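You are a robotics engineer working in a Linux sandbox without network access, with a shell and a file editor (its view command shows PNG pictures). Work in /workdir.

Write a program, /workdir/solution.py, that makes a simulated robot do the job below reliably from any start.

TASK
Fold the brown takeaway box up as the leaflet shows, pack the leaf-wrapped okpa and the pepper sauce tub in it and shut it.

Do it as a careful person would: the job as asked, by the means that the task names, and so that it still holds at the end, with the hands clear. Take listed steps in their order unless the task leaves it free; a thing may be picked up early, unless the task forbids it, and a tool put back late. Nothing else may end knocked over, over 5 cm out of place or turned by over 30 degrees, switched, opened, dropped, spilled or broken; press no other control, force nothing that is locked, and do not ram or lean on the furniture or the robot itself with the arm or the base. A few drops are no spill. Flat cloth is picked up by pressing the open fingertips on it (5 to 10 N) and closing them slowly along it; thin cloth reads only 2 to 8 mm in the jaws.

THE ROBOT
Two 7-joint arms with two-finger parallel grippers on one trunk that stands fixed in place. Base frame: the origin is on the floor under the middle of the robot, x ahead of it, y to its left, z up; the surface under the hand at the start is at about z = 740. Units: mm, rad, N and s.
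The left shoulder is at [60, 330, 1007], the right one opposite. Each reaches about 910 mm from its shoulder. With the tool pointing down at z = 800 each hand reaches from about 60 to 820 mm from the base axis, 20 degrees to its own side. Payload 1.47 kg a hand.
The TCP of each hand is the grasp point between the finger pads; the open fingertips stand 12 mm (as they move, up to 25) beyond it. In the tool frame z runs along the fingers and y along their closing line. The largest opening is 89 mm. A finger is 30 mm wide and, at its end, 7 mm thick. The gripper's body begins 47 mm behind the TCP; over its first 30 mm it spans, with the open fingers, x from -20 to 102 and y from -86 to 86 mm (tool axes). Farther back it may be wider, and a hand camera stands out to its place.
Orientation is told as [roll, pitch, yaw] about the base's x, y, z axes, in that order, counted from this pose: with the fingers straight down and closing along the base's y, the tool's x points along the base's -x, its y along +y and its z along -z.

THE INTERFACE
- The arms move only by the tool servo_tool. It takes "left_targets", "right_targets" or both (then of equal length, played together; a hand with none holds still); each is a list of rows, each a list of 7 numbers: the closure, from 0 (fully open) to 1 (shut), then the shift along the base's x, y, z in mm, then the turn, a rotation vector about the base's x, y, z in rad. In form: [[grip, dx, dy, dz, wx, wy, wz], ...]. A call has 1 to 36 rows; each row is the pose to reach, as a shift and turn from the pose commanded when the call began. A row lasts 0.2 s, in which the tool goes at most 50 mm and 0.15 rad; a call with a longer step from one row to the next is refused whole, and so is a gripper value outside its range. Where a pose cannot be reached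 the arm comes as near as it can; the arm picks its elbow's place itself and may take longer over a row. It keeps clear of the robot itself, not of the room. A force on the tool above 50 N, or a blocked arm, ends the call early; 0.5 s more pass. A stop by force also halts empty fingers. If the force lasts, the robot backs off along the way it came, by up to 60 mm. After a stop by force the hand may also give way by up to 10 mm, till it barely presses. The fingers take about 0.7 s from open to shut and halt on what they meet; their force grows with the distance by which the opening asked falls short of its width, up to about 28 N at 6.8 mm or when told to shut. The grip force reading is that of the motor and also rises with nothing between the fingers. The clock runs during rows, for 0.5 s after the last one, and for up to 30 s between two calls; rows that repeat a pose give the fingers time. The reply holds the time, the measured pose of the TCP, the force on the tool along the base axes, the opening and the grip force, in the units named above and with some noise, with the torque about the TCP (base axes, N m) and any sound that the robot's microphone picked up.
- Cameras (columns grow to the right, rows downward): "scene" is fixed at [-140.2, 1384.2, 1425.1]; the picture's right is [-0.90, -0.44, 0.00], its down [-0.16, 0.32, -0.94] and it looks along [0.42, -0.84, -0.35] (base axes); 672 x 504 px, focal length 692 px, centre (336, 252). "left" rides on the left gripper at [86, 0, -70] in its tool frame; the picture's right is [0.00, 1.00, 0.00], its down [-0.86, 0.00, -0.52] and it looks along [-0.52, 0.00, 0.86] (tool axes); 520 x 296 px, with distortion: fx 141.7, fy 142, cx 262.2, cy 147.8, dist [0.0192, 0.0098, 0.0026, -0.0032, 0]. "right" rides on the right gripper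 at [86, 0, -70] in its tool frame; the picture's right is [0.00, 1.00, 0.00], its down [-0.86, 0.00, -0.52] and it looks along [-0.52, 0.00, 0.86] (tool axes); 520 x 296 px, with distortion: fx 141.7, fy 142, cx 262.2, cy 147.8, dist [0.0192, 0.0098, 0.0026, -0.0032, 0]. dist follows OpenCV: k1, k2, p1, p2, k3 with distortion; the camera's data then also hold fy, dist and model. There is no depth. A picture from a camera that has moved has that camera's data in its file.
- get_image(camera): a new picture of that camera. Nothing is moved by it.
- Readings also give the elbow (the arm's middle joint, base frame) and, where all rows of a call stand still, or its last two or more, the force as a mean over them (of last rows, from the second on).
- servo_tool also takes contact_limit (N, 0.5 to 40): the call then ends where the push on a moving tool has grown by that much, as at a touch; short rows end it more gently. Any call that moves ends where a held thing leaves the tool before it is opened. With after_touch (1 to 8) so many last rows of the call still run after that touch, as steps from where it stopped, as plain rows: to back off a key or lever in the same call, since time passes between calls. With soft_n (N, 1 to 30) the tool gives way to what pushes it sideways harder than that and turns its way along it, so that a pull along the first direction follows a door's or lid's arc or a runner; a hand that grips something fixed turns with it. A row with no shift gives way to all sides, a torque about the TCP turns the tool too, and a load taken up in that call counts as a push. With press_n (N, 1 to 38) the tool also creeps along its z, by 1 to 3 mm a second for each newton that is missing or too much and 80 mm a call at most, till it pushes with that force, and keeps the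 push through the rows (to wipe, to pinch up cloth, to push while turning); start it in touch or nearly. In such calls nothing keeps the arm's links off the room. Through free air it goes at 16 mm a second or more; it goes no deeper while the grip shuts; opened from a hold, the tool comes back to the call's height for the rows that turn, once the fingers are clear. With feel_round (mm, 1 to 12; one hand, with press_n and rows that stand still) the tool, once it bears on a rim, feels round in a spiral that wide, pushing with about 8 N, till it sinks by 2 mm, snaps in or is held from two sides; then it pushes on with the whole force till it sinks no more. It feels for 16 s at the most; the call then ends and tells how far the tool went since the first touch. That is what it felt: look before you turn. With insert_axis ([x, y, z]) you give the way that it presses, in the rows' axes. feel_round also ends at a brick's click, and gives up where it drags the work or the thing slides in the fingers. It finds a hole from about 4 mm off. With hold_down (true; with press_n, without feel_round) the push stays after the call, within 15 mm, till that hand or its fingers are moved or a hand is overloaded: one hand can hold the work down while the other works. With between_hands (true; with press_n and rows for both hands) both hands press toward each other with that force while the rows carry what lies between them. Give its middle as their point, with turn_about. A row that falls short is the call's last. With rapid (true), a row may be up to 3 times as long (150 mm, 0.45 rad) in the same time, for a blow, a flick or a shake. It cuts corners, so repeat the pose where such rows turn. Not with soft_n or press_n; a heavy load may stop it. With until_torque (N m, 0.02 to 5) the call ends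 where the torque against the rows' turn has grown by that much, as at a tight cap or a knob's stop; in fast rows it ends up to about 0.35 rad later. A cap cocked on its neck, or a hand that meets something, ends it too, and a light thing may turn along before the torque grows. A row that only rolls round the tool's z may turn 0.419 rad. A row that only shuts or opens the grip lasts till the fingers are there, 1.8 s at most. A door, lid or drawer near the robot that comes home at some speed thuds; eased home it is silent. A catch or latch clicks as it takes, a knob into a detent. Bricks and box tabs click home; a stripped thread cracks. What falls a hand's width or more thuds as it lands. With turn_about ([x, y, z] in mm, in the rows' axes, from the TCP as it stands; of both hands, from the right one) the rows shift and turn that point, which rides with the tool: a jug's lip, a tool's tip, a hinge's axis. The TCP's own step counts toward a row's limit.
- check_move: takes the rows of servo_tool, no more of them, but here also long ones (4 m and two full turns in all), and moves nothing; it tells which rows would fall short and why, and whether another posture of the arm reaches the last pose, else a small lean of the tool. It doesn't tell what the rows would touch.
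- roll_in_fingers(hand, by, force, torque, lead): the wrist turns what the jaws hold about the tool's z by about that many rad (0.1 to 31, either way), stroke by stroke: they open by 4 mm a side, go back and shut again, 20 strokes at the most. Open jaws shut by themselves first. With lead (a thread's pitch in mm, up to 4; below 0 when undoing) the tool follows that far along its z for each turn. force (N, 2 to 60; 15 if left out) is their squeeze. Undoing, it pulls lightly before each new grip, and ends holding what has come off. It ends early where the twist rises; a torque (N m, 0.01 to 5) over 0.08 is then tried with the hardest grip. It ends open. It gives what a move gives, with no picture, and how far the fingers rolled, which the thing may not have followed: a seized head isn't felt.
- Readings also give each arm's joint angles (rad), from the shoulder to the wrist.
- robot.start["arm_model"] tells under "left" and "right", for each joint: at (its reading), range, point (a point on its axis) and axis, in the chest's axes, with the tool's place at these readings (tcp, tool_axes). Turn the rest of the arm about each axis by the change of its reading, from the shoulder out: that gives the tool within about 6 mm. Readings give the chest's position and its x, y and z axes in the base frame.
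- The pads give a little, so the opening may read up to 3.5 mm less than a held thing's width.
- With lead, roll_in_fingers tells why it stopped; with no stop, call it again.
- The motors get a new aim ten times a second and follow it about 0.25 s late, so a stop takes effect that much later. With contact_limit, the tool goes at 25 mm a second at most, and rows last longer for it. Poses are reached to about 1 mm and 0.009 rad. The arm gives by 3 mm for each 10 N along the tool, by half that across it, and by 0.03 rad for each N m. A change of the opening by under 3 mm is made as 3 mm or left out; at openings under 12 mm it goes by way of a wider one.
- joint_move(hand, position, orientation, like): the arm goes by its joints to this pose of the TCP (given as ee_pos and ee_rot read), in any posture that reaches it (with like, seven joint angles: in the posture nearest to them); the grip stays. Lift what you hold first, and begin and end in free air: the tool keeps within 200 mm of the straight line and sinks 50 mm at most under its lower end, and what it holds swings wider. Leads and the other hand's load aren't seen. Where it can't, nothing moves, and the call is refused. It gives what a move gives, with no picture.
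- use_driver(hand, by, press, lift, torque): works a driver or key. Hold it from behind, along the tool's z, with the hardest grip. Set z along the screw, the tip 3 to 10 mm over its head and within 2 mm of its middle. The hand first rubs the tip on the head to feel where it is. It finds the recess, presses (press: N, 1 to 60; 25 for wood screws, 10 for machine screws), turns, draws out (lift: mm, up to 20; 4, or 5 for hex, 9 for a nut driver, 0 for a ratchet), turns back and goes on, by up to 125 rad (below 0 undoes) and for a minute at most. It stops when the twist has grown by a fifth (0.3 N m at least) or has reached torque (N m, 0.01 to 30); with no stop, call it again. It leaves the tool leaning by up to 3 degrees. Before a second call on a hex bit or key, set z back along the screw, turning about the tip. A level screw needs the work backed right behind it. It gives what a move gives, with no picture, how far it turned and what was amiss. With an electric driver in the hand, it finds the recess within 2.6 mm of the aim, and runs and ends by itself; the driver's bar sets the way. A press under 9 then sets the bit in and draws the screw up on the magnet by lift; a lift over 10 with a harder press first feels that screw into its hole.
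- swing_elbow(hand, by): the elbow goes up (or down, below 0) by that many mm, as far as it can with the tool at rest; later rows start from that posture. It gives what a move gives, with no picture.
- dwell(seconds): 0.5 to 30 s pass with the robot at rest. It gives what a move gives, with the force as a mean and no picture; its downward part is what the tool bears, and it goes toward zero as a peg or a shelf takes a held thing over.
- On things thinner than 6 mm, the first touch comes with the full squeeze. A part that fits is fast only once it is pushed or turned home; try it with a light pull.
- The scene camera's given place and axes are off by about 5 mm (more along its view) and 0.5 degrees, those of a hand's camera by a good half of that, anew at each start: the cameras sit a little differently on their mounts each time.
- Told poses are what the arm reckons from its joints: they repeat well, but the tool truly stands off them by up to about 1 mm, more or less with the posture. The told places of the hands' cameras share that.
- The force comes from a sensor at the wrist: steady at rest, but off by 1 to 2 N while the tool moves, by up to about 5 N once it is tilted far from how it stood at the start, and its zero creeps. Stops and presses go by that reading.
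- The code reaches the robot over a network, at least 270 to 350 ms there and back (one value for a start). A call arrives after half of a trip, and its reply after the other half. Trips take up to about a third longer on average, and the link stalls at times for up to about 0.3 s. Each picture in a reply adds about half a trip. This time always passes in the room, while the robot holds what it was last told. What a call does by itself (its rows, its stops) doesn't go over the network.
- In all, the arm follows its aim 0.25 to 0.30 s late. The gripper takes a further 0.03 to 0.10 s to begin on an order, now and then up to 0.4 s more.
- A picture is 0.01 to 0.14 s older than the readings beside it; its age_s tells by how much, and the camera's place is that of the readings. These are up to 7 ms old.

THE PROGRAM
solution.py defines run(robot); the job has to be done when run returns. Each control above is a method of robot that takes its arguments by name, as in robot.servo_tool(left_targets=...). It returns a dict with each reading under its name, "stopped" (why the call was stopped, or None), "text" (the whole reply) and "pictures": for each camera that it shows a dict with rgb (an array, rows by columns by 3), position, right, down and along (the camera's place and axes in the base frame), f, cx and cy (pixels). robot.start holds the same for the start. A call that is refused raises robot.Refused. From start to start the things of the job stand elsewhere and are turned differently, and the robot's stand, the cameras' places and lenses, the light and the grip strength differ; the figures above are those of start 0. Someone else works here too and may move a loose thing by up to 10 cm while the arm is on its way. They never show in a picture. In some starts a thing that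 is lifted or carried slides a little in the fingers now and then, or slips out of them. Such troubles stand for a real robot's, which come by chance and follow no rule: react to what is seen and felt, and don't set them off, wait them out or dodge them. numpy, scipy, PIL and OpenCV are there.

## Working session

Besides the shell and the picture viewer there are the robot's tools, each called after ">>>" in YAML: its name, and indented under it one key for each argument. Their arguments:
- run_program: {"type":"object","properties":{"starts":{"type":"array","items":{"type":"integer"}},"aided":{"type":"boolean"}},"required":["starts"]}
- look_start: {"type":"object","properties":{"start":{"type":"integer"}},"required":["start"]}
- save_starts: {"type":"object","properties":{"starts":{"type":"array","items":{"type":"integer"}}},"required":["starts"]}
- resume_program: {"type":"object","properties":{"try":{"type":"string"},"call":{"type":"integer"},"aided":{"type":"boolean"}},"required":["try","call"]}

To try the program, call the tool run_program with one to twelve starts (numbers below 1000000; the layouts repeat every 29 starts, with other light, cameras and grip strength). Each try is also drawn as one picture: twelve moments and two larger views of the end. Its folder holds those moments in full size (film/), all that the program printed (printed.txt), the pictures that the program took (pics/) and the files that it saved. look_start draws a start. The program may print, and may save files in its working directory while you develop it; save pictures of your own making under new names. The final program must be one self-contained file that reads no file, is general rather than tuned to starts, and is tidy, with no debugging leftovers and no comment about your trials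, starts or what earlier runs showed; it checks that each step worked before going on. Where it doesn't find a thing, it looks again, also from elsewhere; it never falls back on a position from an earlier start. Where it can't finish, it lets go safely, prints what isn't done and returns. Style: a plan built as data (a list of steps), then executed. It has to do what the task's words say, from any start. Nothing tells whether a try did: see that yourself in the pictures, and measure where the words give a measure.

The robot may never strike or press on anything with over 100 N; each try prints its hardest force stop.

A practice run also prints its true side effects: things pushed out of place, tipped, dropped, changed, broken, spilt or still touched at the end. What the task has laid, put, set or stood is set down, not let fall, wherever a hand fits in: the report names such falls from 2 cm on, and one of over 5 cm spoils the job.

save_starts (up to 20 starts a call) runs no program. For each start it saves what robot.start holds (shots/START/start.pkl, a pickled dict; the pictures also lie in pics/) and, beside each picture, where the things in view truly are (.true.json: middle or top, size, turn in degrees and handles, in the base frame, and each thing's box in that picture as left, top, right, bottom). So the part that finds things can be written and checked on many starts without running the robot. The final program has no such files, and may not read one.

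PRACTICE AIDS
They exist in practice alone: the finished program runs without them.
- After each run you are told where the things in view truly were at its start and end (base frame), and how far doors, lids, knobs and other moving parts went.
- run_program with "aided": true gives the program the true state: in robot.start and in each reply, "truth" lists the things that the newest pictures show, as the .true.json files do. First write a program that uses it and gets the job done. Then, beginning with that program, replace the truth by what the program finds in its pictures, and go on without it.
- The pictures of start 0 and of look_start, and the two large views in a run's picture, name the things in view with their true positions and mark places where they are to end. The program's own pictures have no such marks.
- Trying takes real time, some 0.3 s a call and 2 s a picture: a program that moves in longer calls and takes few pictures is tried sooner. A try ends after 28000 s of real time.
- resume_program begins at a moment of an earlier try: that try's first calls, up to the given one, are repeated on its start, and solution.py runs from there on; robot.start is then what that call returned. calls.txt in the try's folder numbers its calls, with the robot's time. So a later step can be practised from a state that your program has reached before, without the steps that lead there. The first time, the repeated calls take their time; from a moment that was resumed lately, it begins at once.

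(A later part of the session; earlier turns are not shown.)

```bash
cd /workdir && wc -l src/*.py && cat src/p1*.py src/p2*.py
```

```text
  191 src/p1_geo.py
  222 src/p2_arm.py
  211 src/p3_vis.py
  112 src/p3b_things.py
  207 src/p4_job.py
  289 src/p5_fold.py
  193 src/p6_lid.py
   89 src/p7_plan.py
 1514 total
"""Fold the takeaway box as its leaflet shows, pack the okpa and the sauce tub, and shut it.

Lengths are in mm, forces in N and angles in degrees. The box's own axes are u (towards
the lid), v (to its left) and w (up from the table). The job is the list PLAN at the end.
"""
from collections import namedtuple
from itertools import pairwise, product

import cv2
import numpy as np
from scipy.optimize import least_squares
from scipy.spatial import cKDTree
from scipy.spatial.transform import Rotation

X, Y, Z = np.eye(3)
TABLE, OPEN = 740.0, 89.0
HANDS = ('left', 'right')
SIGN = {'left': 1, 'right': -1}
OTHER = {'left': 'right', 'right': 'left'}


class Failed(Exception):
    """A step did not work."""


# ---------------------------------------------------------------- geometry
# A pose is [x, y, z of the point between the fingertips, yaw, lean in x, lean in y, opening];
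# the lean is the way that the top of the hand tilts.

FINGERS_DOWN = np.diag([-1.0, 1.0, -1.0])
LINKAGE = np.linspace(0.9, 0, 91)
LINKAGE_GAP = 2 * (9 + 35.465 * np.cos(LINKAGE) - 42.039 * np.sin(LINKAGE))
LINKAGE_TIP = 35.465 * np.sin(LINKAGE) + 42.039 * np.cos(LINKAGE) - 29.9


def cs(deg):
    return np.array([np.cos(np.radians(deg)), np.sin(np.radians(deg))])


def rot(axis, deg):
    return Rotation.from_rotvec(np.radians(deg) * np.asarray(axis, float)).as_matrix()


def wrap(deg):
    return (deg + 180) % 360 - 180


def tip_length(gap):
    """How far the fingertips stand beyond the TCP at this opening."""
    return np.interp(gap, LINKAGE_GAP, LINKAGE_TIP)


def tool_axes(pose):
    return rot([-pose[5], pose[4], 0], 1) @ rot(Z, pose[3]) @ FINGERS_DOWN


def tcp_of(pose):
    return pose[:3] - tool_axes(pose)[:, 2] * tip_length(pose[6])


def pose_of(tcp, axes, gap):
    up = -axes[:, 2]
    lean = np.degrees(np.arccos(min(up[2], 1))) * up[:2] / max(np.hypot(*up[:2]), 1e-9)
    flat = rot([lean[1], -lean[0], 0], 1) @ axes @ FINGERS_DOWN
    return np.array([*(tcp - up * tip_length(gap)), np.degrees(np.arctan2(flat[1, 0], flat[0, 0])), *lean, gap])


def shifted(pose, by):
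    return pose + np.r_[by, 0, 0, 0, 0]


def drawn_back(pose, by):
    return shifted(pose, -by * tool_axes(pose)[:, 2])


def opened(pose, gap):
    return np.r_[pose[:6], gap]


def resting_on(pose, w):
    """The pose at the height where the lowest corner of the fingertips lies w over the table."""
    axes = tool_axes(pose)
    return shifted(pose, (TABLE + w + abs(axes[2, 0]) * 15 + abs(axes[2, 1]) * (pose[6] / 2 + 2) - pose[2]) * Z)


class Frame:
    """A place on the table: its origin and the heading of its u axis."""

    def __init__(self, x, y, heading):
        self.place = np.array([x, y, heading], float)
        self.origin = np.array([x, y, TABLE])
        self.heading = heading
        self.axes = rot(Z, heading)

    def point(self, local):
        return self.origin + np.asarray(local, float) @ self.axes.T

    def local(self, point):
        return (np.asarray(point, float) - self.origin) @ self.axes

    def pose(self, u, v, w, yaw=0, lean=(0, 0), gap=0):
        return np.array([*self.point([u, v, w]), self.heading + yaw, *(self.axes[:2, :2] @ lean), gap])

    def change_to(self, other):
        return np.r_[other.place[:2] - self.place[:2], wrap(other.heading - self.heading)]

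    def distance_to(self, other):
        """About how far the box's ends go on the way from here to there."""
        return np.linalg.norm(self.change_to(other) * [1, 1, 2.5])


WORLD = Frame(0, 0, 0)


# ---------------------------------------------------------------- the box
CARD = 3.0
WALL, LID, FLAP, WING = 50.0, 143.2, 42.3, 43.0
END, SIDE = 76.6, 91.5


def mirrored(half):
    return half + [(u, -v) for u, v in half[::-1]]


def blank_panels():
    """name: (parent, a point of its crease, way outward from the crease, outline), as it lies flat."""
    panels = {
        'base': (None, (END, 0), (-1, 0), mirrored([(-END, SIDE), (END, SIDE)])),
        'front wall': ('base', (-END, 0), (-1, 0), mirrored([(-END, 92), (-126.6, 92)])),
        'wall top': ('front wall', (-126.6, 0), (-1, 0), mirrored([(-126.6, 90), (-133.4, 89.5)])),
        'inner wall': ('wall top', (-133.4, 0), (-1, 0), mirrored(
            [(-133.4, 89.5), (-182, 85.5), (-182, 69), (-185, 65), (-185, 35), (-182, 31)])),
        'back wall': ('base', (END, 0), (1, 0), mirrored([(END, 92), (126.5, 92)])),
        'lid': ('back wall', (126.5, 0), (1, 0), mirrored([(126.5, 87), (269.7, 87)])),
        'flap': ('lid', (269.7, 0), (1, 0), mirrored([(269.7, 80), (312, 70)])),
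    }
    for hand, s in SIGN.items():
        for name, parent, crease, outward, outline in (
            ('side', 'base', (0, SIDE), (0, 1), [(-73.2, SIDE), (-73.2, 141.7), (73.2, 141.7), (73.2, SIDE)]),
            ('front ear', f'{hand} side', (-73.2, 0), (-1, 0),
             [(-73.2, 94.5), (-73.2, 140.5), (-113, 140.5), (-132.5, 131), (-132.5, 94.5)]),
            ('back ear', f'{hand} side', (73.2, 0), (1, 0),
             [(73.2, 94.5), (73.2, 140.5), (111, 140.5), (130.5, 131), (130.5, 94.5)]),
            ('wing', 'lid', (0, 87), (0, 1),
             [(133, 87), (135, 95), (141, 104), (150, 112), (163, 121), (180, 130), (248, 130), (262, 87)]),
        ):
            flip = np.array([1, s])
            panels[f'{hand} {name}'] = (parent, crease * flip, outward * flip, outline * flip)
    return panels


PANELS = blank_panels()


def outline_samples():
    """Points along all panels' edges: the panel's number, the point and the edge's direction."""
    rows = []
    for number, (*_, outline) in enumerate(PANELS.values()):
        corners = np.c_[outline, np.zeros(len(outline))]
        for a, b in zip(corners, np.roll(corners, -1, axis=0)):
            length = np.linalg.norm(b - a)
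            count = int(np.ceil(length / 6))
            rows += [(number, a + (b - a) * (k + 0.5) / count, (b - a) / length) for k in range(count)]
    return [np.array(column) for column in zip(*rows)]


EDGE_PANEL, EDGE_POINT, EDGE_WAY = outline_samples()


class Box:
    """Where the box lies and how far each panel is folded; the base's angle is its tilt off the table."""

    def __init__(self, frame, angles=None):
        self.frame = frame
        self.angles = dict.fromkeys(PANELS, 0.0) | (angles or {})

    def with_angles(self, angles):
        return Box(self.frame, self.angles | angles)

    def placed(self, points=EDGE_POINT, panels=EDGE_PANEL):
        """Where points of the flat blank are now."""
        moves = {None: (self.frame.axes, self.frame.origin)}
        for name, (parent, crease, outward, _) in PANELS.items():
            turn = rot([outward[1], -outward[0], 0], self.angles[name])
            pivot = np.r_[crease, CARD / 2]
            axes, origin = moves[parent]
            moves[name] = (axes @ turn, origin + axes @ (pivot - turn @ pivot))
        axes, origins = (np.array(column)[panels] for column in zip(*map(moves.get, PANELS)))
        return np.einsum('nij,nj->ni', axes, points) + origins


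# ---------------------------------------------------------------- the arms
SWIVELS = {'left': (30,), 'right': (20, 10, -10, -25)}      # how far the elbows may be swung outward
HAND_LENGTH, REACH, ELBOW_LIMIT = 247.0, (195.0, 690.0), -400.0
PARKED = {'left': WORLD.pose(480, 470, 280, 180), 'right': WORLD.pose(450, -170, 290, -90)}


def hand_balls(tcp, axes, gap):
    """Balls [x, y, z, radius] that cover a hand."""
    tip, half = tip_length(gap), gap / 2
    balls = [(0, 0, -205, 48), (0, 0, -165, 42), (0, 0, -70, 28), (94, 0, -78, 21), (68, 0, -98, 11), (48, 0, -112, 11)]
    for s in (-1, 1):
        balls += [(0, s * 12, -125, 37), (0, s * 24, -97, 33), (0, s * 38, -70, 25), (0, s * (half + 61) / 2, -68, 20),
                  (0, s * (half + 26), tip - 61, 17), (0, s * (half + 9), tip - 38, 16)]
        balls += [(x, s * (half + 5), tip - z, 8) for x in (-8, 8) for z in (8, 20)]
    balls = np.array(balls, float)
    return np.c_[tcp + balls[:, :3] @ axes.T, balls[:, 3]]


def gap_between(first, second):
    distances = np.linalg.norm(first[:, None, :3] - second[:, :3], axis=2)
    return (distances - first[:, 3:] - second[:, 3]).min()


def gap_to(tree, balls):
    return (tree.query(balls[:, :3])[0] - balls[:, 3]).min()


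class Arm:
    """Kinematics and rough shape of one arm."""

    def __init__(self, start, hand):
        model, chest = start['arm_model'][hand], np.array(start['chest position'])
        self.sign, self.swivels = SIGN[hand], SWIVELS[hand]
        self.at, (self.low, self.high) = np.array(model['at']), np.array(model['range']).T
        self.points, self.axes = np.array(model['point']) + chest, np.array(model['axis'], float)
        self.axes /= np.linalg.norm(self.axes, axis=1, keepdims=True)
        self.tcp, self.tool = np.array(model['tcp']) + chest, np.array(model['tool_axes']).T
        self.shoulder = self.points[0]

    def chain(self, joints):
        """The TCP, the tool's axes, and each joint's point and axis."""
        turn, shift, points, axes = np.eye(3), np.zeros(3), [], []
        steps = Rotation.from_rotvec(self.axes * (joints - self.at)[:, None]).as_matrix()
        for point, axis, step in zip(self.points, self.axes, steps):
            points.append(turn @ point + shift)
            axes.append(turn @ axis)
            turn, shift = turn @ step, shift + turn @ (point - step @ point)
        return turn @ self.tcp + shift, turn @ self.tool, np.array(points), np.array(axes)

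    def wrist_from_shoulder(self, pose):
        return tcp_of(pose) - HAND_LENGTH * tool_axes(pose)[:, 2] - self.shoulder

    def solve(self, pose, near=None):
        """Joint angles for the pose with the elbow up and off the wall on the right, or None.

        The shoulder has two ways to point the upper arm. Unless the other is like near, the one is taken
        that stays within its range as the arm stretches.
        """
        for swivel in self.swivels if self.spare_reach(pose) > -15 else ():
            joints = self.solve_swung(pose, swivel)
            if joints is None:
                break
            if self.chain(joints)[2][3, 1] < ELBOW_LIMIT:
                continue
            ways = [(way + np.pi) % (2 * np.pi) - np.pi
                    for way in (joints, joints * [1, -1, 1, 1, 1, 1, 1] + [np.pi, 0, np.pi, 0, 0, 0, 0])]
            ways.sort(key=lambda way: (np.abs(way[[0, 2]]).max() > 2.5, -way[1] * (1 if near is None else near[1])))
            return ways[0] if self.spare_turn(ways[0]) > 0.08 else None
        return None

    def solve_swung(self, pose, swivel):
        goal, goal_axes, wrist = tcp_of(pose), tool_axes(pose), self.wrist_from_shoulder(pose)
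        bearing = np.degrees(np.arctan2(wrist[1], wrist[0]))
        across = rot(wrist / np.linalg.norm(wrist), -self.sign * swivel) @ np.r_[cs(bearing + 90), 0] / 200
        base, roll = -self.sign * np.radians(bearing), self.sign * np.radians(wrap(pose[3] - bearing - 180))
        for twist, tilt in ((0, 0.5), (-0.8, 0.5), (0.8, -0.5), (1.5, -0.5)):
            joints = np.array([base + twist, tilt, -twist, 2, 0, 1.3, roll])
            for _ in range(30):
                tcp, tool, points, axes = self.chain(joints)
                error = np.r_[(goal - tcp) / 200, Rotation.from_matrix(goal_axes @ tool.T).as_rotvec(),
                              (self.shoulder - points[3]) @ across]
                if np.abs(error).max() < 2e-3:
                    if np.cos(joints[4]) > -0.3 and 0 < joints[3] < np.pi and points[3, 2] > self.shoulder[2]:
                        return joints
                    break
                jacobian = np.vstack([np.cross(axes, tcp - points).T / 200, axes.T,
                                      np.cross(axes, points[3] - points) @ across * (np.arange(7) < 3)])
                change = jacobian.T @ np.linalg.solve(jacobian @ jacobian.T + 1e-3 * np.eye(7), error)
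                joints += change * min(1, 0.4 / np.abs(change).max())
        return None

    def spare_turn(self, joints):
        return min((joints - self.low).min(), (self.high - joints).min())

    def spare_reach(self, pose):
        distance = np.linalg.norm(self.wrist_from_shoulder(pose))
        return min(distance - REACH[0], REACH[1] - distance)

    def balls(self, joints, gap):
        tcp, tool, points, _ = self.chain(joints)
        links = ((points[4], tcp - HAND_LENGTH * tool[:, 2], 55, 2), (points[3], points[4], 58, 8),
                 (self.shoulder, points[3], 68, 6), (self.shoulder - 267 * Z, self.shoulder, 68, 5))
        return np.vstack([hand_balls(tcp, tool, gap),
                          *(np.c_[np.linspace(a, b, n), np.full(n, radius)] for a, b, radius, n in links)])


class Rig:
    """Both arms, moved by poses."""

    def __init__(self, robot):
        self.robot, self.reading, self.heard = robot, robot.start, ''
        self.arms = {hand: Arm(robot.start, hand) for hand in HANDS}
        self.aims = {hand: self.pose(hand) for hand in HANDS}
        self.holding = set()

    def pose(self, hand):
        axes = Rotation.from_euler('xyz', self.reading[f'{hand}_ee_rot']).as_matrix() @ FINGERS_DOWN
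        return pose_of(np.array(self.reading[f'{hand}_ee_pos']), axes, self.reading[f'{hand}_finger_gap'])

    def force(self, hand):
        return np.array(self.reading[f'{hand}_ft_force'])

    def joints(self, hand):
        return np.array(self.reading[f'{hand}_joint angles'])

    def balls(self, hand):
        return self.arms[hand].balls(self.joints(hand), self.reading[f'{hand}_finger_gap'])

    def call(self, control, **arguments):
        try:
            self.reading = getattr(self.robot, control)(**arguments)
        except self.robot.Refused as refusal:
            raise Failed(f'{control} was refused: {refusal}') from None
        self.heard += ''.join(line for line in self.reading['text'].splitlines() if line.startswith('heard'))
        return self.reading['stopped'] or ''

    def dwell(self, seconds):
        self.call('dwell', seconds=seconds)

    def settle(self, hand):
        """Take the hand's measured pose as the one commanded."""
        pose, gap = self.pose(hand), self.aims[hand][6]
        self.aims[hand] = opened(drawn_back(pose, tip_length(pose[6]) - tip_length(gap)), gap)

    def rows(self, paths, step, turn):
        """The paths of one or both hands, cut into the same number of short rows."""
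        rows = {hand: [self.aims[hand]] for hand in paths}
        for k in range(max(map(len, paths.values()))):
            changes = {hand: path[min(k, len(path) - 1)] - rows[hand][-1] for hand, path in paths.items()}
            for change in changes.values():
                change[3] = wrap(change[3])
            count = max(max(1, np.linalg.norm(c[:3]) / step, np.linalg.norm(c[3:6]) / turn) for c in changes.values())
            for hand, change in changes.items():
                rows[hand] += list(np.linspace(rows[hand][-1], rows[hand][-1] + change, int(np.ceil(count)) + 1)[1:])
        return {hand: path[1:] for hand, path in rows.items()}

    def go(self, paths, step=40, turn=7, wait=0, **options):
        """Move hands through poses. Gives True where a contact_limit ended the move."""
        rows = self.rows({hand: np.atleast_2d(path) for hand, path in paths.items()}, step, turn)
        rows = {hand: path + path[-1:] * wait for hand, path in rows.items()}
        while any(rows.values()):
            targets = {}
            for hand, path in rows.items():
                tcp, axes = tcp_of(self.aims[hand]), tool_axes(self.aims[hand])
                targets[f'{hand}_targets'] = [
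                    np.r_[np.clip(1 - pose[6] / OPEN, 0, 1), tcp_of(pose) - tcp,
                          Rotation.from_matrix(tool_axes(pose) @ axes.T).as_rotvec()].tolist() for pose in path[:36]]
            stop = self.call('servo_tool', **targets, **options)
            played = int(stop.split('row ')[1].split()[0]) if 'held thing' in stop else 36
            for hand, path in rows.items():
                self.aims[hand], rows[hand] = path[:played][-1], path[played:]
                if stop or 'press_n' in options:
                    self.settle(hand)
            if 'held thing' in stop:
                if any(rows.values()):
                    rows = self.rows(rows, step + 1, turn + 0.5)
            elif stop and 'contact_limit' in options:
                return True
            elif stop or 'out of reach' in self.reading['text']:
                raise Failed(stop or 'a pose is out of reach')
        return False

    def grip(self, hand, *gaps):
        self.go({hand: [opened(self.aims[hand], gap) for gap in gaps]}, wait=4)

    def hold_down(self, hand, pose, force):
        """Press the shut fingertips on the card at this pose and leave them pressing."""
        pressing = dict(press_n=force, hold_down=True, insert_axis=[0, 0, -1])
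        unloaded = self.force(hand)
        self.holding.add(hand)
        self.go({hand: [shifted(pose, 15 * Z), shifted(pose, 2 * Z)]}, wait=2)
        self.go({hand: self.aims[hand]}, wait=10, **pressing)
        drag = (self.force(hand) - unloaded) * [1, 1, 0]
        self.go({hand: shifted(self.aims[hand], drag / 3)}, step=2, wait=4, **pressing)
        if (self.force(hand) - unloaded)[2] < force / 2 or self.pose(hand)[2] > pose[2] + 4:
            raise Failed(f'the {hand} hand does not hold the card down')

    def withdraw(self, hand, height=130):
        """Draw the hand back along its fingers, and then up to this height over the table."""
        clear = drawn_back(self.aims[hand], 45)
        self.go({hand: [clear, shifted(clear, max(0, TABLE + height - clear[2]) * Z)]}, wait=2)
        self.holding.discard(hand)
        self.settle(hand)

    def swing(self, hand, goal, splits=2):
        """Move the arm by its joints; a swing that is refused is made in halves."""
        tcp, axes = self.arms[hand].chain(goal)[:2]
        orientation = Rotation.from_matrix(axes @ FINGERS_DOWN).as_euler('xyz')
        try:
            stop = self.call('joint_move', hand=hand, position=tcp.tolist(), orientation=orientation.tolist(),
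                             like=goal.tolist())
        except Failed:
            if not splits:
                raise
            self.swing(hand, (self.joints(hand) + goal) / 2, splits - 1)
            self.swing(hand, goal, splits - 1)
            return
        self.settle(hand)
        if stop:
            raise Failed(stop)
```

```bash
cd /workdir && cat src/p3_*.py src/p3b*.py
```

```text
# ---------------------------------------------------------------- seeing
CARD_TINT = 0.22                        # how much browner than the table the card looks
CELL, MAP_CORNER, MAP_SHAPE = 4.0, np.array([100.0, -560.0]), (230, 350)


def sample(image, pixels):
    pixels = np.asarray(pixels, np.float32)
    return cv2.remap(image, pixels[..., 0], pixels[..., 1], cv2.INTER_LINEAR, borderValue=0)


class View:
    """One picture of a hand's camera. mount is the camera's true shift and turn on its hand."""

    def __init__(self, picture, hand, mount, arm_balls):
        self.hand, self.mount = hand, mount
        self.told_place = np.asarray(picture['position'], float)
        self.told_axes = np.array([picture[key] for key in ('right', 'down', 'along')], float)
        self.focal = np.array([picture['f'], picture.get('fy', picture['f'])])
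        self.centre = np.array([picture['cx'], picture['cy']]) - 0.5
        self.dist = np.asarray(picture.get('dist', np.zeros(5)), float)
        rgb = cv2.GaussianBlur(picture['rgb'].astype(np.float32), (0, 0), 0.6) + 1
        self.light = rgb.mean(axis=2)
        self.valid = self.unblocked(arm_balls).astype(np.float32)
        grey = (self.valid > 0) & (np.abs(rgb[..., 0] - rgb[..., 2]) < 0.2 * self.light)
        if grey.any():
            rgb /= np.median(rgb[grey] / self.light[grey, None], axis=0)
        red, green, blue = np.moveaxis(rgb, 2, 0)
        self.brown = red - blue
        self.tint = (red - blue) / (red + blue)
        self.redness = (red - green) / (red + green)
        self.card = (self.tint > CARD_TINT / 2) & (self.redness > 0.02)

    def unblocked(self, balls):
        """The pixels that show neither the camera's own hand nor the other arm."""
        rows, columns = self.light.shape
        blocked = self.light < 0.3 * np.median(self.light[:rows // 2])
        blocked = cv2.morphologyEx(blocked.astype(np.uint8), cv2.MORPH_OPEN, np.ones((3, 3)))
        blocked[int(0.78 * rows):] = 1
        rays = self.rays(np.mgrid[:rows:4, :columns:4][::-1].reshape(2, -1).T + 1.5)
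        offsets = balls[:, :3] - self.camera()[0]
        along = rays @ offsets.T
        hit = ((along > 0) & ((offsets ** 2).sum(axis=1) - along ** 2 < (balls[:, 3] + 6) ** 2)).any(axis=1)
        blocked |= cv2.resize(hit.reshape(-1, len(range(0, columns, 4))).astype(np.uint8), (columns, rows))
        return cv2.dilate(blocked, np.ones((7, 7))) == 0

    def camera(self, mount=None):
        mount = self.mount if mount is None else mount
        return self.told_place + mount[:3] @ self.told_axes, rot(mount[3:], 1) @ self.told_axes

    def project(self, points, mount=None):
        place, axes = self.camera(mount)
        local = (points - place) @ axes.T
        depth = np.maximum(local[..., 2], np.hypot(local[..., 0], local[..., 1]) / 2.4 + 1e-6)
        x, y = local[..., 0] / depth, local[..., 1] / depth
        k1, k2, p1, p2, k3 = self.dist
        r = x * x + y * y
        gain = 1 + r * (k1 + r * (k2 + r * k3))
        bent = [x * gain + 2 * p1 * x * y + p2 * (r + 2 * x * x), y * gain + p1 * (r + 2 * y * y) + 2 * p2 * x * y]
        return np.stack(bent, axis=-1) * self.focal + self.centre

    def rays(self, pixels):
        flat = cv2.undistortPoints(((pixels - self.centre) / self.focal)[:, None], np.eye(3), self.dist)[:, 0]
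        rays = np.c_[flat, np.ones(len(flat))] @ self.camera()[1]
        return rays / np.linalg.norm(rays, axis=1, keepdims=True)

    def on_plane(self, pixels, z):
        place, rays = self.camera()[0], self.rays(np.asarray(pixels, float))
        return place + rays * ((z - place[2]) / np.minimum(rays[:, 2:], -0.05))

    def from_above(self, image, z=TABLE):
        """The image's unblocked part laid on the map of the table."""
        cells = np.moveaxis(np.indices(MAP_SHAPE), 0, -1) * CELL + MAP_CORNER
        pixels = self.project(np.dstack([cells, np.full(MAP_SHAPE, z)]))
        return sample(image.astype(np.float32) * self.valid, pixels)

    def silhouette(self, box):
        mask = np.zeros(self.light.shape, np.uint8)
        for w in (0, CARD):
            pixels = np.round(self.project(box.placed(EDGE_POINT + w * Z)) * 8).astype(np.int32)
            for number in range(len(PANELS)):
                cv2.fillPoly(mask, [pixels[EDGE_PANEL == number]], 1, shift=3)
        return mask.astype(np.float32)

    def agreement(self, box):
        """Card-coloured less other pixels inside the box's silhouette."""
        return float((self.silhouette(box) * self.valid * (2 * self.card - 1)).sum())

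    def outline(self, box, reach):
        """Seek the card's edge within reach pixels of the box's silhouette.

        Gives the points of the blank that were found, their panels, their pixels, the outward
        normals there, and how many points were in view.
        """
        low, high = (self.project(box.placed(EDGE_POINT + w * Z)) for w in (0, CARD))
        way = self.project(box.placed(EDGE_POINT + EDGE_WAY)) - low
        normal = way[:, ::-1] * [1, -1] / np.maximum(np.linalg.norm(way, axis=1, keepdims=True), 1e-6)
        points = np.r_[EDGE_POINT, EDGE_POINT]
        panels, normal = np.r_[EDGE_PANEL, EDGE_PANEL], np.r_[normal, -normal]
        low, high = np.r_[low, low], np.r_[high, high]
        upper = ((high - low) * normal).sum(axis=1) > 0
        points, pixels = points + np.outer(upper, CARD * Z), np.where(upper[:, None], high, low)

        def across(image, steps):
            return sample(image, pixels[:, None] + np.asarray(steps)[:, None] * normal[:, None])

        mask = across(self.silhouette(box), [-5, -3, -1, 2, 3, 5])
        clear = across(self.valid, [-4, -2, 0, 2, 4]).min(axis=1) > 0.99
        in_view = clear & (mask[:, :3].min(axis=1) > 0.9) & (mask[:, 3:].max(axis=1) < 0.1)
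        steps = np.arange(-reach - 4, reach + 4.1, 0.5)
        brown, tint, valid = (np.lib.stride_tricks.sliding_window_view(across(image, steps), 17, axis=1)
                              for image in (self.brown, self.tint, self.valid))
        inside, outside = tint[..., :4].mean(axis=2), tint[..., -4:].mean(axis=2)
        good = (inside > 0.6 * CARD_TINT) & (np.abs(outside) < 0.4 * CARD_TINT) & (valid.min(axis=2) > 0.99)
        drop = (brown[..., 4:8].sum(axis=2) - brown[..., 9:13].sum(axis=2)) * good
        best, rows = drop.argmax(axis=1), np.arange(len(pixels))
        profile = brown[rows, best]
        floor, ceiling = profile[:, -4:].mean(axis=1), profile[:, :4].mean(axis=1)
        share = np.clip((profile[:, 4:13] - floor[:, None]) / np.maximum(ceiling - floor, 1)[:, None], 0, 1)
        offset = steps[best + 8] + (share.sum(axis=1) - 4.5) / 2
        keep = in_view & (drop[rows, best] > 0)
        return points[keep], panels[keep], (pixels + offset[:, None] * normal)[keep], normal[keep], in_view.sum()


def best_place(evidence, points, weights, headings, near=None):
    """The frame in which the weighted points collect most evidence on the map, and their score."""
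    best = (-np.inf, None)
    half = int(np.linalg.norm(points, axis=1).max() / CELL) + 2
    for heading in headings:
        kernel = np.zeros((2 * half + 1, 2 * half + 1), np.float32)
        cells = np.round(points @ rot(Z, heading)[:2, :2].T / CELL).astype(int) + half
        np.add.at(kernel, tuple(cells.T), weights)
        field = evidence(heading) if callable(evidence) else evidence
        score = cv2.filter2D(field, -1, kernel, borderType=cv2.BORDER_CONSTANT)
        if near is not None:
            score[np.hypot(*(np.indices(MAP_SHAPE) * CELL + (MAP_CORNER - near[:2])[:, None, None])) > 150] = -np.inf
        if score.max() > best[0]:
            cell = np.unravel_index(score.argmax(), MAP_SHAPE)
            best = (score.max(), Frame(*(MAP_CORNER + CELL * np.array(cell)), heading))
    return best[1], best[0]


def patch_with_ring(mask, ring):
    """Map cells of a shape (weight 1) and of a ring round it (weight -1)."""
    around = cv2.dilate(mask, cv2.getStructuringElement(cv2.MORPH_ELLIPSE, (2 * ring + 1, 2 * ring + 1)))
    cells = np.argwhere(around)
    return cells, np.where(mask[tuple(cells.T)] > 0, 1.0, -1.0)


def search_box(views, box, anywhere=False):
    """Rough place of the box, folded as it is known to be."""
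    shape = np.zeros((250, 250), np.uint8)
    points, eye = box.placed(), views[0].camera()[0]
    points = eye + (points - eye) * (eye[2] - TABLE) / np.maximum(eye[2] - points[:, 2:], 60)
    cells = np.round(box.frame.local(points)[:, 1::-1] / CELL + 125).astype(np.int32)
    for number in range(len(PANELS)):
        cv2.fillPoly(shape, [cells[EDGE_PANEL == number]], 1)
    cells, weights = patch_with_ring(shape, 7)
    evidence = sum(view.from_above(np.where(view.card, 1 * (view.tint < 1.4 * CARD_TINT), -1)) for view in views)
    headings = range(-180, 180, 3) if anywhere else box.frame.heading + np.arange(-39, 40, 3)
    frame, _ = best_place(evidence, (cells - 125) * CELL, weights, headings, None if anywhere else box.frame.origin)
    return Box(frame, box.angles)


def guess_angles(views, box, names):
    """The box with these creases at the angles at which its silhouette suits the views best."""
    def agreement(trial):
        return sum(view.agreement(trial) for view in views)

    guesses = [box] + [box.with_angles(dict.fromkeys(names, angle)) for angle in (0, 45) if len(names) > 1]
    for number, guess in enumerate(guesses):
        for name in [*names, *list(names)[:-1]]:
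            guess = max((guess.with_angles({name: angle}) for angle in range(0, 125, 5)), key=agreement)
        guesses[number] = guess
    return max(guesses, key=agreement)


def fit_box(views, box, slack=None, calibrate=False):
    """Fit the box's outline to the views.

    slack tells by how many degrees creases may differ from what box says. With calibrate the
    cameras' mounts are fitted too. Gives the box, the share of its outline that fits in each
    view, and how uncertain its place and those creases remain.
    """
    slack = slack or {}
    mounts = {view.hand: view.mount for view in views} if calibrate else {}
    spread = np.r_[100, 100, 30, list(slack.values()), np.tile([3, 3, 3, 0.3, 0.3, 0.3], len(mounts))]
    start = np.r_[box.frame.place, [box.angles[name] for name in slack], *mounts.values()]
    prior = np.r_[start[:3 + len(slack)], np.zeros(6 * len(mounts))]

    def unpack(p):
        fitted = Box(Frame(*p[:3]), box.angles | dict(zip(slack, p[3:])))
        return fitted, dict(zip(mounts, p[3 + len(slack):].reshape(-1, 6)))

    def misses(p):
        fitted, trial = unpack(p)
        return [((view.project(fitted.placed(points, panels), trial.get(view.hand)) - pixels) * normals).sum(axis=1)
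                for view, (points, panels, pixels, normals, _) in zip(views, found)]

    p = start
    for reach in (12, 7, 4, 2.5, 2.5):
        found = [view.outline(unpack(p)[0], reach) for view in views]
        fit = least_squares(lambda p: np.r_[*misses(p), (p - prior) / spread], p, loss='cauchy',
                            f_scale=reach / 4, x_scale='jac', max_nfev=6)
        p = fit.x
        for hand, mount in unpack(p)[1].items():
            mounts[hand][:] = mount
    shares = [(np.abs(miss) < 1.3).sum() / max(seen[4], 40) for miss, seen in zip(misses(p), found)]
    doubt = np.sqrt(np.diag(np.linalg.inv(fit.jac.T @ fit.jac + np.diag(spread ** -2.0))))
    return unpack(p)[0], shares, dict(zip(slack, doubt[3:])) | {'place': np.hypot(*doubt[:2])}


BOARD_TOP, FOOD_HEIGHT, FOOD_WIDTH, OKPA_LENGTH = 9.0, 31.0, 53.0, 115.0


def grid(first, second):
    return np.array(list(product(first, second)), float)


def find_board(views, box):
    """The serving board: a brown square on the right, beside the box."""
    taken = np.zeros(MAP_SHAPE, np.uint8)
    cv2.fillPoly(taken, [cv2.convexHull(((box.placed()[:, :2] - MAP_CORNER)[:, ::-1] / CELL).astype(np.int32))], 1)
    taken[:, int((200 - MAP_CORNER[1]) / CELL):] = 1
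    brown, seen = (sum(view.from_above(image(view), TABLE + BOARD_TOP) for view in views) for image in (
        lambda view: np.where(view.tint > CARD_TINT / 2, 1, -1), lambda view: view.valid))
    shape = np.zeros((70, 70), np.uint8)
    shape[14:57, 13:58] = 1
    cells, weights = patch_with_ring(shape, 7)
    frame, score = best_place(brown / np.maximum(seen, 1) * (1 - taken), (cells - 35) * CELL, weights, range(0, 90, 3))
    return frame if score > 1000 else None


def find_leaflet(views):
    """The middle of the leaflet's lower edge: a long step from the table to white paper."""
    slopes = np.zeros((2, *MAP_SHAPE), np.float32)
    for view in views:
        grey = np.abs(view.tint) < 0.45 * CARD_TINT
        seen = cv2.erode(view.from_above(grey), np.ones((3, 3))) > 0.99
        light = np.log(cv2.GaussianBlur(view.from_above(view.light), (0, 0), 1) + 1)
        slopes += np.array(np.gradient(light)) * seen / (np.hypot(*np.gradient(light)) + 0.03)
    along = np.arange(-330, 331, CELL)
    weights = np.where(np.abs(along) <= 210, 1, -1.7)
    frame, score = best_place(lambda heading: np.tensordot(cs(heading), slopes, 1).astype(np.float32),
                              np.c_[0 * along, along], weights, range(-45, 46))
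    return frame if score > 40 else None


def loaf_points():
    """Points on the okpa's skin: rounded rings, one above the other."""
    circle = cs(np.arange(0, 360, 10)).T
    ring = np.sign(circle) * np.abs(circle) ** 0.55 * [OKPA_LENGTH / 2, FOOD_WIDTH / 2]
    levels = ((3, 0.85), (10, 0.98), (16, 1), (24, 0.95), (FOOD_HEIGHT, 0.75))
    return np.vstack([np.c_[ring * scale, np.full(len(ring), w)] for w, scale in levels])


def find_okpa(view, floor, expected=None):
    """The place of the green loaf, or None. floor(place) tells how high the ground is there."""
    mask = (0.4 * view.tint - view.redness > 0.06) * (view.redness < 0.06) * view.valid
    mask = cv2.morphologyEx(mask.astype(np.uint8), cv2.MORPH_OPEN, np.ones((3, 3)))
    mask = cv2.morphologyEx(mask, cv2.MORPH_CLOSE, np.ones((9, 9)))
    ways = cs(np.arange(0, 360, 10))
    contours = cv2.findContours(mask, cv2.RETR_EXTERNAL, cv2.CHAIN_APPROX_NONE)[0]
    for contour in sorted(contours, key=cv2.contourArea, reverse=True)[:3]:
        rim = view.on_plane(contour[:, 0], TABLE + FOOD_HEIGHT)[:, :2].astype(np.float32)
        centre, size, heading = cv2.minAreaRect(rim)
        rough = Frame(*centre, heading + 90 * (size[1] > size[0]))
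        skin, extent = loaf_points() + floor(rough) * Z, (contour[:, 0] @ ways).max(axis=0) + 0.5
        fit = least_squares(lambda place: (view.project(Frame(*place).point(skin)) @ ways).max(axis=0) - extent,
                            rough.place, loss='soft_l1', max_nfev=20)
        area = cv2.contourArea(cv2.convexHull(view.project(Frame(*fit.x).point(skin)).astype(np.float32)))
        if np.abs(fit.fun).mean() < 0.07 * np.sqrt(area) and cv2.contourArea(contour) > max(150, 0.65 * area):
            return Frame(*fit.x)
    return None


def find_tub(view, floor, expected=None):
    """The place of the tub, or None: a round white lid of the right size. Less will do where it is expected."""
    cell, top = 1.5, TABLE + (CARD + BOARD_TOP) / 2 + FOOD_HEIGHT
    points = np.dstack([*np.indices((300, 300)) - 150, np.zeros((300, 300))]) * cell + view.on_plane([view.centre], top)
    pixels = view.project(points)
    white = cv2.GaussianBlur(sample(np.log(view.light) - np.abs(view.tint), pixels), (0, 0), 1)
    slopes = np.array(np.gradient(white)) * sample(view.valid, pixels) / (np.hypot(*np.gradient(white)) + 0.02)
    offsets = (np.indices((51, 51)) - 25) * cell
    radius = np.maximum(np.hypot(*offsets), 1)
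    ring = np.exp(-((radius - FOOD_WIDTH / 2) / 1.5) ** 2)
    score = sum(cv2.filter2D(slope, -1, -way * ring / ring.sum()) for slope, way in zip(slopes, offsets / radius))
    disc = radius < FOOD_WIDTH / 2 - 4
    score *= cv2.filter2D(sample(np.abs(view.tint), pixels), -1, disc / disc.sum()) < 0.2
    if expected is not None:
        score += 0.2 * (np.linalg.norm(expected.local(points)[..., :2], axis=2) < 15)
    if score.max() < 0.62:
        return None
    pixel = pixels[np.unravel_index(score.argmax(), score.shape)]
    rough = Frame(*view.on_plane([pixel], top)[0, :2], 0)
    return Frame(*view.on_plane([pixel], TABLE + floor(rough) + FOOD_HEIGHT)[0, :2], 0)


# squeeze is the opening to ask of the jaws: the okpa is soft and takes only a light grip.
Food = namedtuple('Food', 'name length squeeze find')
OKPA = Food('okpa', OKPA_LENGTH, 48.5, find_okpa)
TUB = Food('sauce tub', FOOD_WIDTH, 49.0, find_tub)


def board_points(board):
    """Points on the board and on the food that it carries."""
    top = grid(np.linspace(-90, 90, 19), np.linspace(-90, 90, 19))
    return board.point(np.c_[top, BOARD_TOP + FOOD_HEIGHT * (np.abs(top).max(axis=1) < 75)])


def leaflet_points(leaflet):
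    """Points on the leaflet, which leans back, and on its stand."""
    sheet = grid(np.linspace(0, 1, 30), np.linspace(-210, 210, 43))[:, [0, 1, 0]]
    return leaflet.point(np.vstack([sheet * [153, 1, 265], sheet * [195, 1, 0]]))


def cloth_points(views):
    """Points over whatever is yellow."""
    cloth = sum(view.from_above((view.tint > 0.55) & (view.redness > 0.04) & (view.redness < 0.25)) for view in views)
    cloth = cv2.morphologyEx((cloth > 0.5).astype(np.uint8), cv2.MORPH_OPEN, np.ones((7, 7)))
    cloth = np.argwhere(cloth[::4, ::4]) * 4 * CELL + MAP_CORNER
    return np.vstack([np.c_[cloth, np.full(len(cloth), TABLE + w)] for w in (0, 30, 60, 90)])
```

```bash
cd /workdir && cat src/p4*.py
```

```text
# ---------------------------------------------------------------- the workplace
ROOMY = 15.0                            # clearance beyond which one way is as good as another


class Job:
    """The robot, and what it knows of the box and of the things round it."""

    def __init__(self, robot):
        self.rig = Rig(robot)
        self.mounts = {hand: np.zeros(6) for hand in HANDS}
        self.box = self.board = self.leaflet = None
        self.room = cKDTree([[2000, 0, 0]])
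        self.packed = set()
        self.surveyed, self.overviews = False, 0

    # ---- moving through free air

    def clearance(self, poses, floor=-np.inf):
        """The least spare reach and room of hands at these pairs of poses; it stops at floor."""
        least = ROOMY
        for pair in poses:
            shapes = []
            for hand, pose in pair.items():
                arm = self.rig.arms[hand]
                joints = arm.solve(pose)
                if joints is None:
                    return -np.inf
                shapes.append(arm.balls(joints, pose[6]))
                least = min(least, arm.spare_reach(pose), 70 * arm.spare_turn(joints), gap_to(self.room, shapes[-1]))
            if len(shapes) == 2:
                least = min(least, gap_between(*shapes))
            if least <= floor:
                break
        return least

    def is_free(self, hand, stops):
        """Whether the arm can swing through these joint angles."""
        other, opening = self.rig.balls(OTHER[hand]), self.rig.aims[hand][6]
        card = cKDTree(self.box.placed()) if self.box else self.room
        gaps = []
        for first, second in pairwise([self.rig.joints(hand), *stops]):
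            for joints in np.linspace(first, second, int(np.abs(second - first).max() / 0.1) + 2):
                balls = self.rig.arms[hand].balls(joints, opening)
                gaps.append([gap_between(balls, other), gap_to(self.room, balls), gap_to(card, balls),
                             (balls[:-5, 2] - balls[:-5, 3]).min() - TABLE])
        return (np.min(gaps, axis=0) > 0.6 * np.min([gaps[0], gaps[-1], [40] * 4], axis=0) - 1).all()

    def routes(self, hand, pose):
        """Lists of joint angles that lead to the pose: straight, then over the top."""
        arm, joints = self.rig.arms[hand], self.rig.joints(hand)

        def above(end, height, near):
            stops = (arm.solve(shifted(end, rise * Z), near) for rise in np.arange(TABLE + height - end[2], 0, -40))
            return next((stop for stop in stops if stop is not None), near)

        for height, near in ((260, None), (360, None), (260, joints), (360, joints)):
            goal, parked = arm.solve(pose, near), arm.solve(PARKED[hand])
            if goal is not None:
                up, down = above(self.rig.pose(hand), height, joints), above(pose, height, goal)
                yield from ([*vias, goal] for vias in ([], [up], [down], [up, down], [up, parked, down]))

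    def travel(self, hand, pose):
        self.make_room(hand, [pose])
        for attempt in range(2):
            for stops in self.routes(hand, pose):
                if self.is_free(hand, stops):
                    for stop in stops:
                        self.rig.swing(hand, stop)
                    if abs(self.rig.aims[hand][6] - pose[6]) > 3:
                        self.rig.go({hand: pose}, wait=3)
                    return
            if attempt == 0 and OTHER[hand] not in self.rig.holding and pose is not PARKED[hand]:
                self.park(OTHER[hand])
        raise Failed(f'there is no free way for the {hand} arm')

    def park(self, hand):
        if np.linalg.norm(self.rig.aims[hand][:3] - PARKED[hand][:3]) > 30:
            self.travel(hand, PARKED[hand])

    def make_room(self, hand, poses):
        """Park the other arm if it is idle and near to where this one is going."""
        other, arm = OTHER[hand], self.rig.arms[hand]
        if other in self.rig.holding or poses[0] is PARKED[hand]:
            return
        for pose in poses:
            joints = arm.solve(pose)
            if joints is not None and gap_between(arm.balls(joints, pose[6]), self.rig.balls(other)) < ROOMY:
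                self.park(other)

    def let_go(self):
        """Open whatever pinches the box and take both hands off it."""
        for hand in sorted(HANDS, key=lambda hand: hand in self.rig.holding):
            self.rig.settle(hand)
            if self.rig.reading[f'{hand}_finger_force'] > 3 and self.rig.pose(hand)[6] > 1.5:
                self.rig.grip(hand, min(OPEN, self.rig.pose(hand)[6] + 14))
            if hand in self.rig.holding or self.rig.aims[hand][2] < TABLE + 150:
                self.rig.withdraw(hand, 170)

    # ---- looking

    def view(self, hand):
        picture = self.rig.robot.get_image(camera=hand)['pictures'][hand]
        return View(picture, hand, self.mounts[hand], self.rig.balls(OTHER[hand]))

    def fit(self, views, unknown=()):
        """Measure the box's place, and the unknown creases whatever their angle, in these views."""
        box = self.box
        for attempt in range(3):
            box = guess_angles(views, box, unknown)
            slack = {name: 8 if name in unknown else 2 for name, angle in box.angles.items() if angle}
            box, shares, doubt = fit_box(views, box, slack)
            if np.mean(shares) > 0.75 and doubt['place'] < 1.5:
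                self.box = box
                return
            box = search_box(views, box if attempt == 0 else self.box, anywhere=attempt > 0)
        raise Failed('the box is not where it should be')

    def look(self, *hands):
        expected = self.box.frame
        self.fit([self.view(hand) for hand in hands])
        if expected.distance_to(self.box.frame) > 30:
            raise Failed('the box has moved')

    def outlook(self, hand, yaw, u=0, w=170):
        """A pose from which the hand's camera looks down on the box, or as near to it as it gets."""
        for nearer in range(0, 300, 25):
            pose = self.box.frame.pose(*np.array([u, 0]) + 15 * cs(yaw), w, yaw, gap=OPEN)
            way = (self.rig.arms[hand].shoulder - pose[:3]) * [1, 1, 0]
            pose = shifted(pose, nearer * way / np.linalg.norm(way))
            if self.clearance([{hand: pose}]) >= ROOMY:
                return pose
        return None

    def views_from(self, hand, yaws, count, u=0, w=170):
        poses = [pose for pose in (self.outlook(hand, yaw, u, w) for yaw in yaws) if pose is not None]
        if not poses:
            raise Failed(f'the {hand} camera cannot get over the box')
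        views = []
        for pose in poses[:count]:
            if gap_between(np.array([[*pose[:3], 120]]), self.rig.balls(OTHER[hand])) < 0:
                self.park(OTHER[hand])
            self.travel(hand, pose)
            views.append(self.view(hand))
        return views

    def inspect(self, unknown=(), u=0):
        self.fit(self.views_from('left', (180, 0, 90, -90), 1, u), unknown)

    def floor(self, place):
        """How high the ground is at this place."""
        return BOARD_TOP if np.abs(self.board.local(place.origin)).max() < 90 else CARD

    def seek(self, food):
        """Look for a piece of food over the board, and then round it."""
        for x, y in ((0, 0), (0, 140), (-100, 0), (100, 0), (0, -120)):
            for yaw in (-90, 0):
                pose = shifted(self.board.pose(0, 0, 190, yaw - self.board.heading, gap=OPEN), [x, y, 0])
                if self.clearance([{'right': pose}]) > 0:
                    self.travel('right', pose)
                    place = food.find(self.view('right'), self.floor)
                    if place is not None:
                        return place
        raise Failed(f'the {food.name} is not to be seen')

    def check_packed(self, food):
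        view, = self.views_from('right', (0, -90, 90, 180), 1)
        self.fit([view])
        place = food.find(view, self.floor)
        if place is not None:
            ends = self.box.frame.local(place.point(np.outer([-1, 1], X) * (food.length - FOOD_WIDTH) / 2))
            if (np.abs(ends[:, :2]) < np.array([END, SIDE]) - FOOD_WIDTH / 2 + 3).all():
                self.packed.add(food.name)

    def overview(self):
        """Pictures of the whole table from high up, each time from somewhat other places."""
        views, aside = [], 35 * cs(110 * self.overviews) * (self.overviews > 0)
        self.overviews += 1
        for hand, *place, yaw in (('right', 380, -150, 0), ('right', 420, -100, -90),
                                  ('left', 400, 260, 5), ('left', 430, 440, 30)):
            self.travel(hand, WORLD.pose(*place + aside, 280, yaw, gap=OPEN))
            views.append(self.view(hand))
        return views

    def find_again(self, unknown):
        try:
            self.inspect(unknown)
        except Failed:
            self.fit(self.overview(), unknown)

    def survey(self):
        """Find the blank and the things round it, and learn how the cameras sit on the hands."""
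        views = self.overview()
        self.box = fit_box(views, search_box(views, Box(WORLD), anywhere=True))[0]
        self.board, leaflet = find_board(views, self.box), find_leaflet(views)
        if self.board is None or leaflet is None:
            raise Failed('the board or the leaflet is not to be seen')
        self.leaflet = cKDTree(leaflet_points(leaflet))
        self.room = cKDTree(np.vstack([board_points(self.board), self.leaflet.data, cloth_points(views)]))
        for hand in ('right', 'left'):
            views = self.views_from(hand, SIGN[hand] * np.array([0, 90, 180, 270, 45, 135]), 3, 20, 130)
            self.box, shares, _ = fit_box(views, search_box(views[-1:], self.box), calibrate=True)
            if min(shares) < 0.75:
                self.mounts[hand][:] = 0
                raise Failed('the blank does not lie still')
        self.surveyed = True
```

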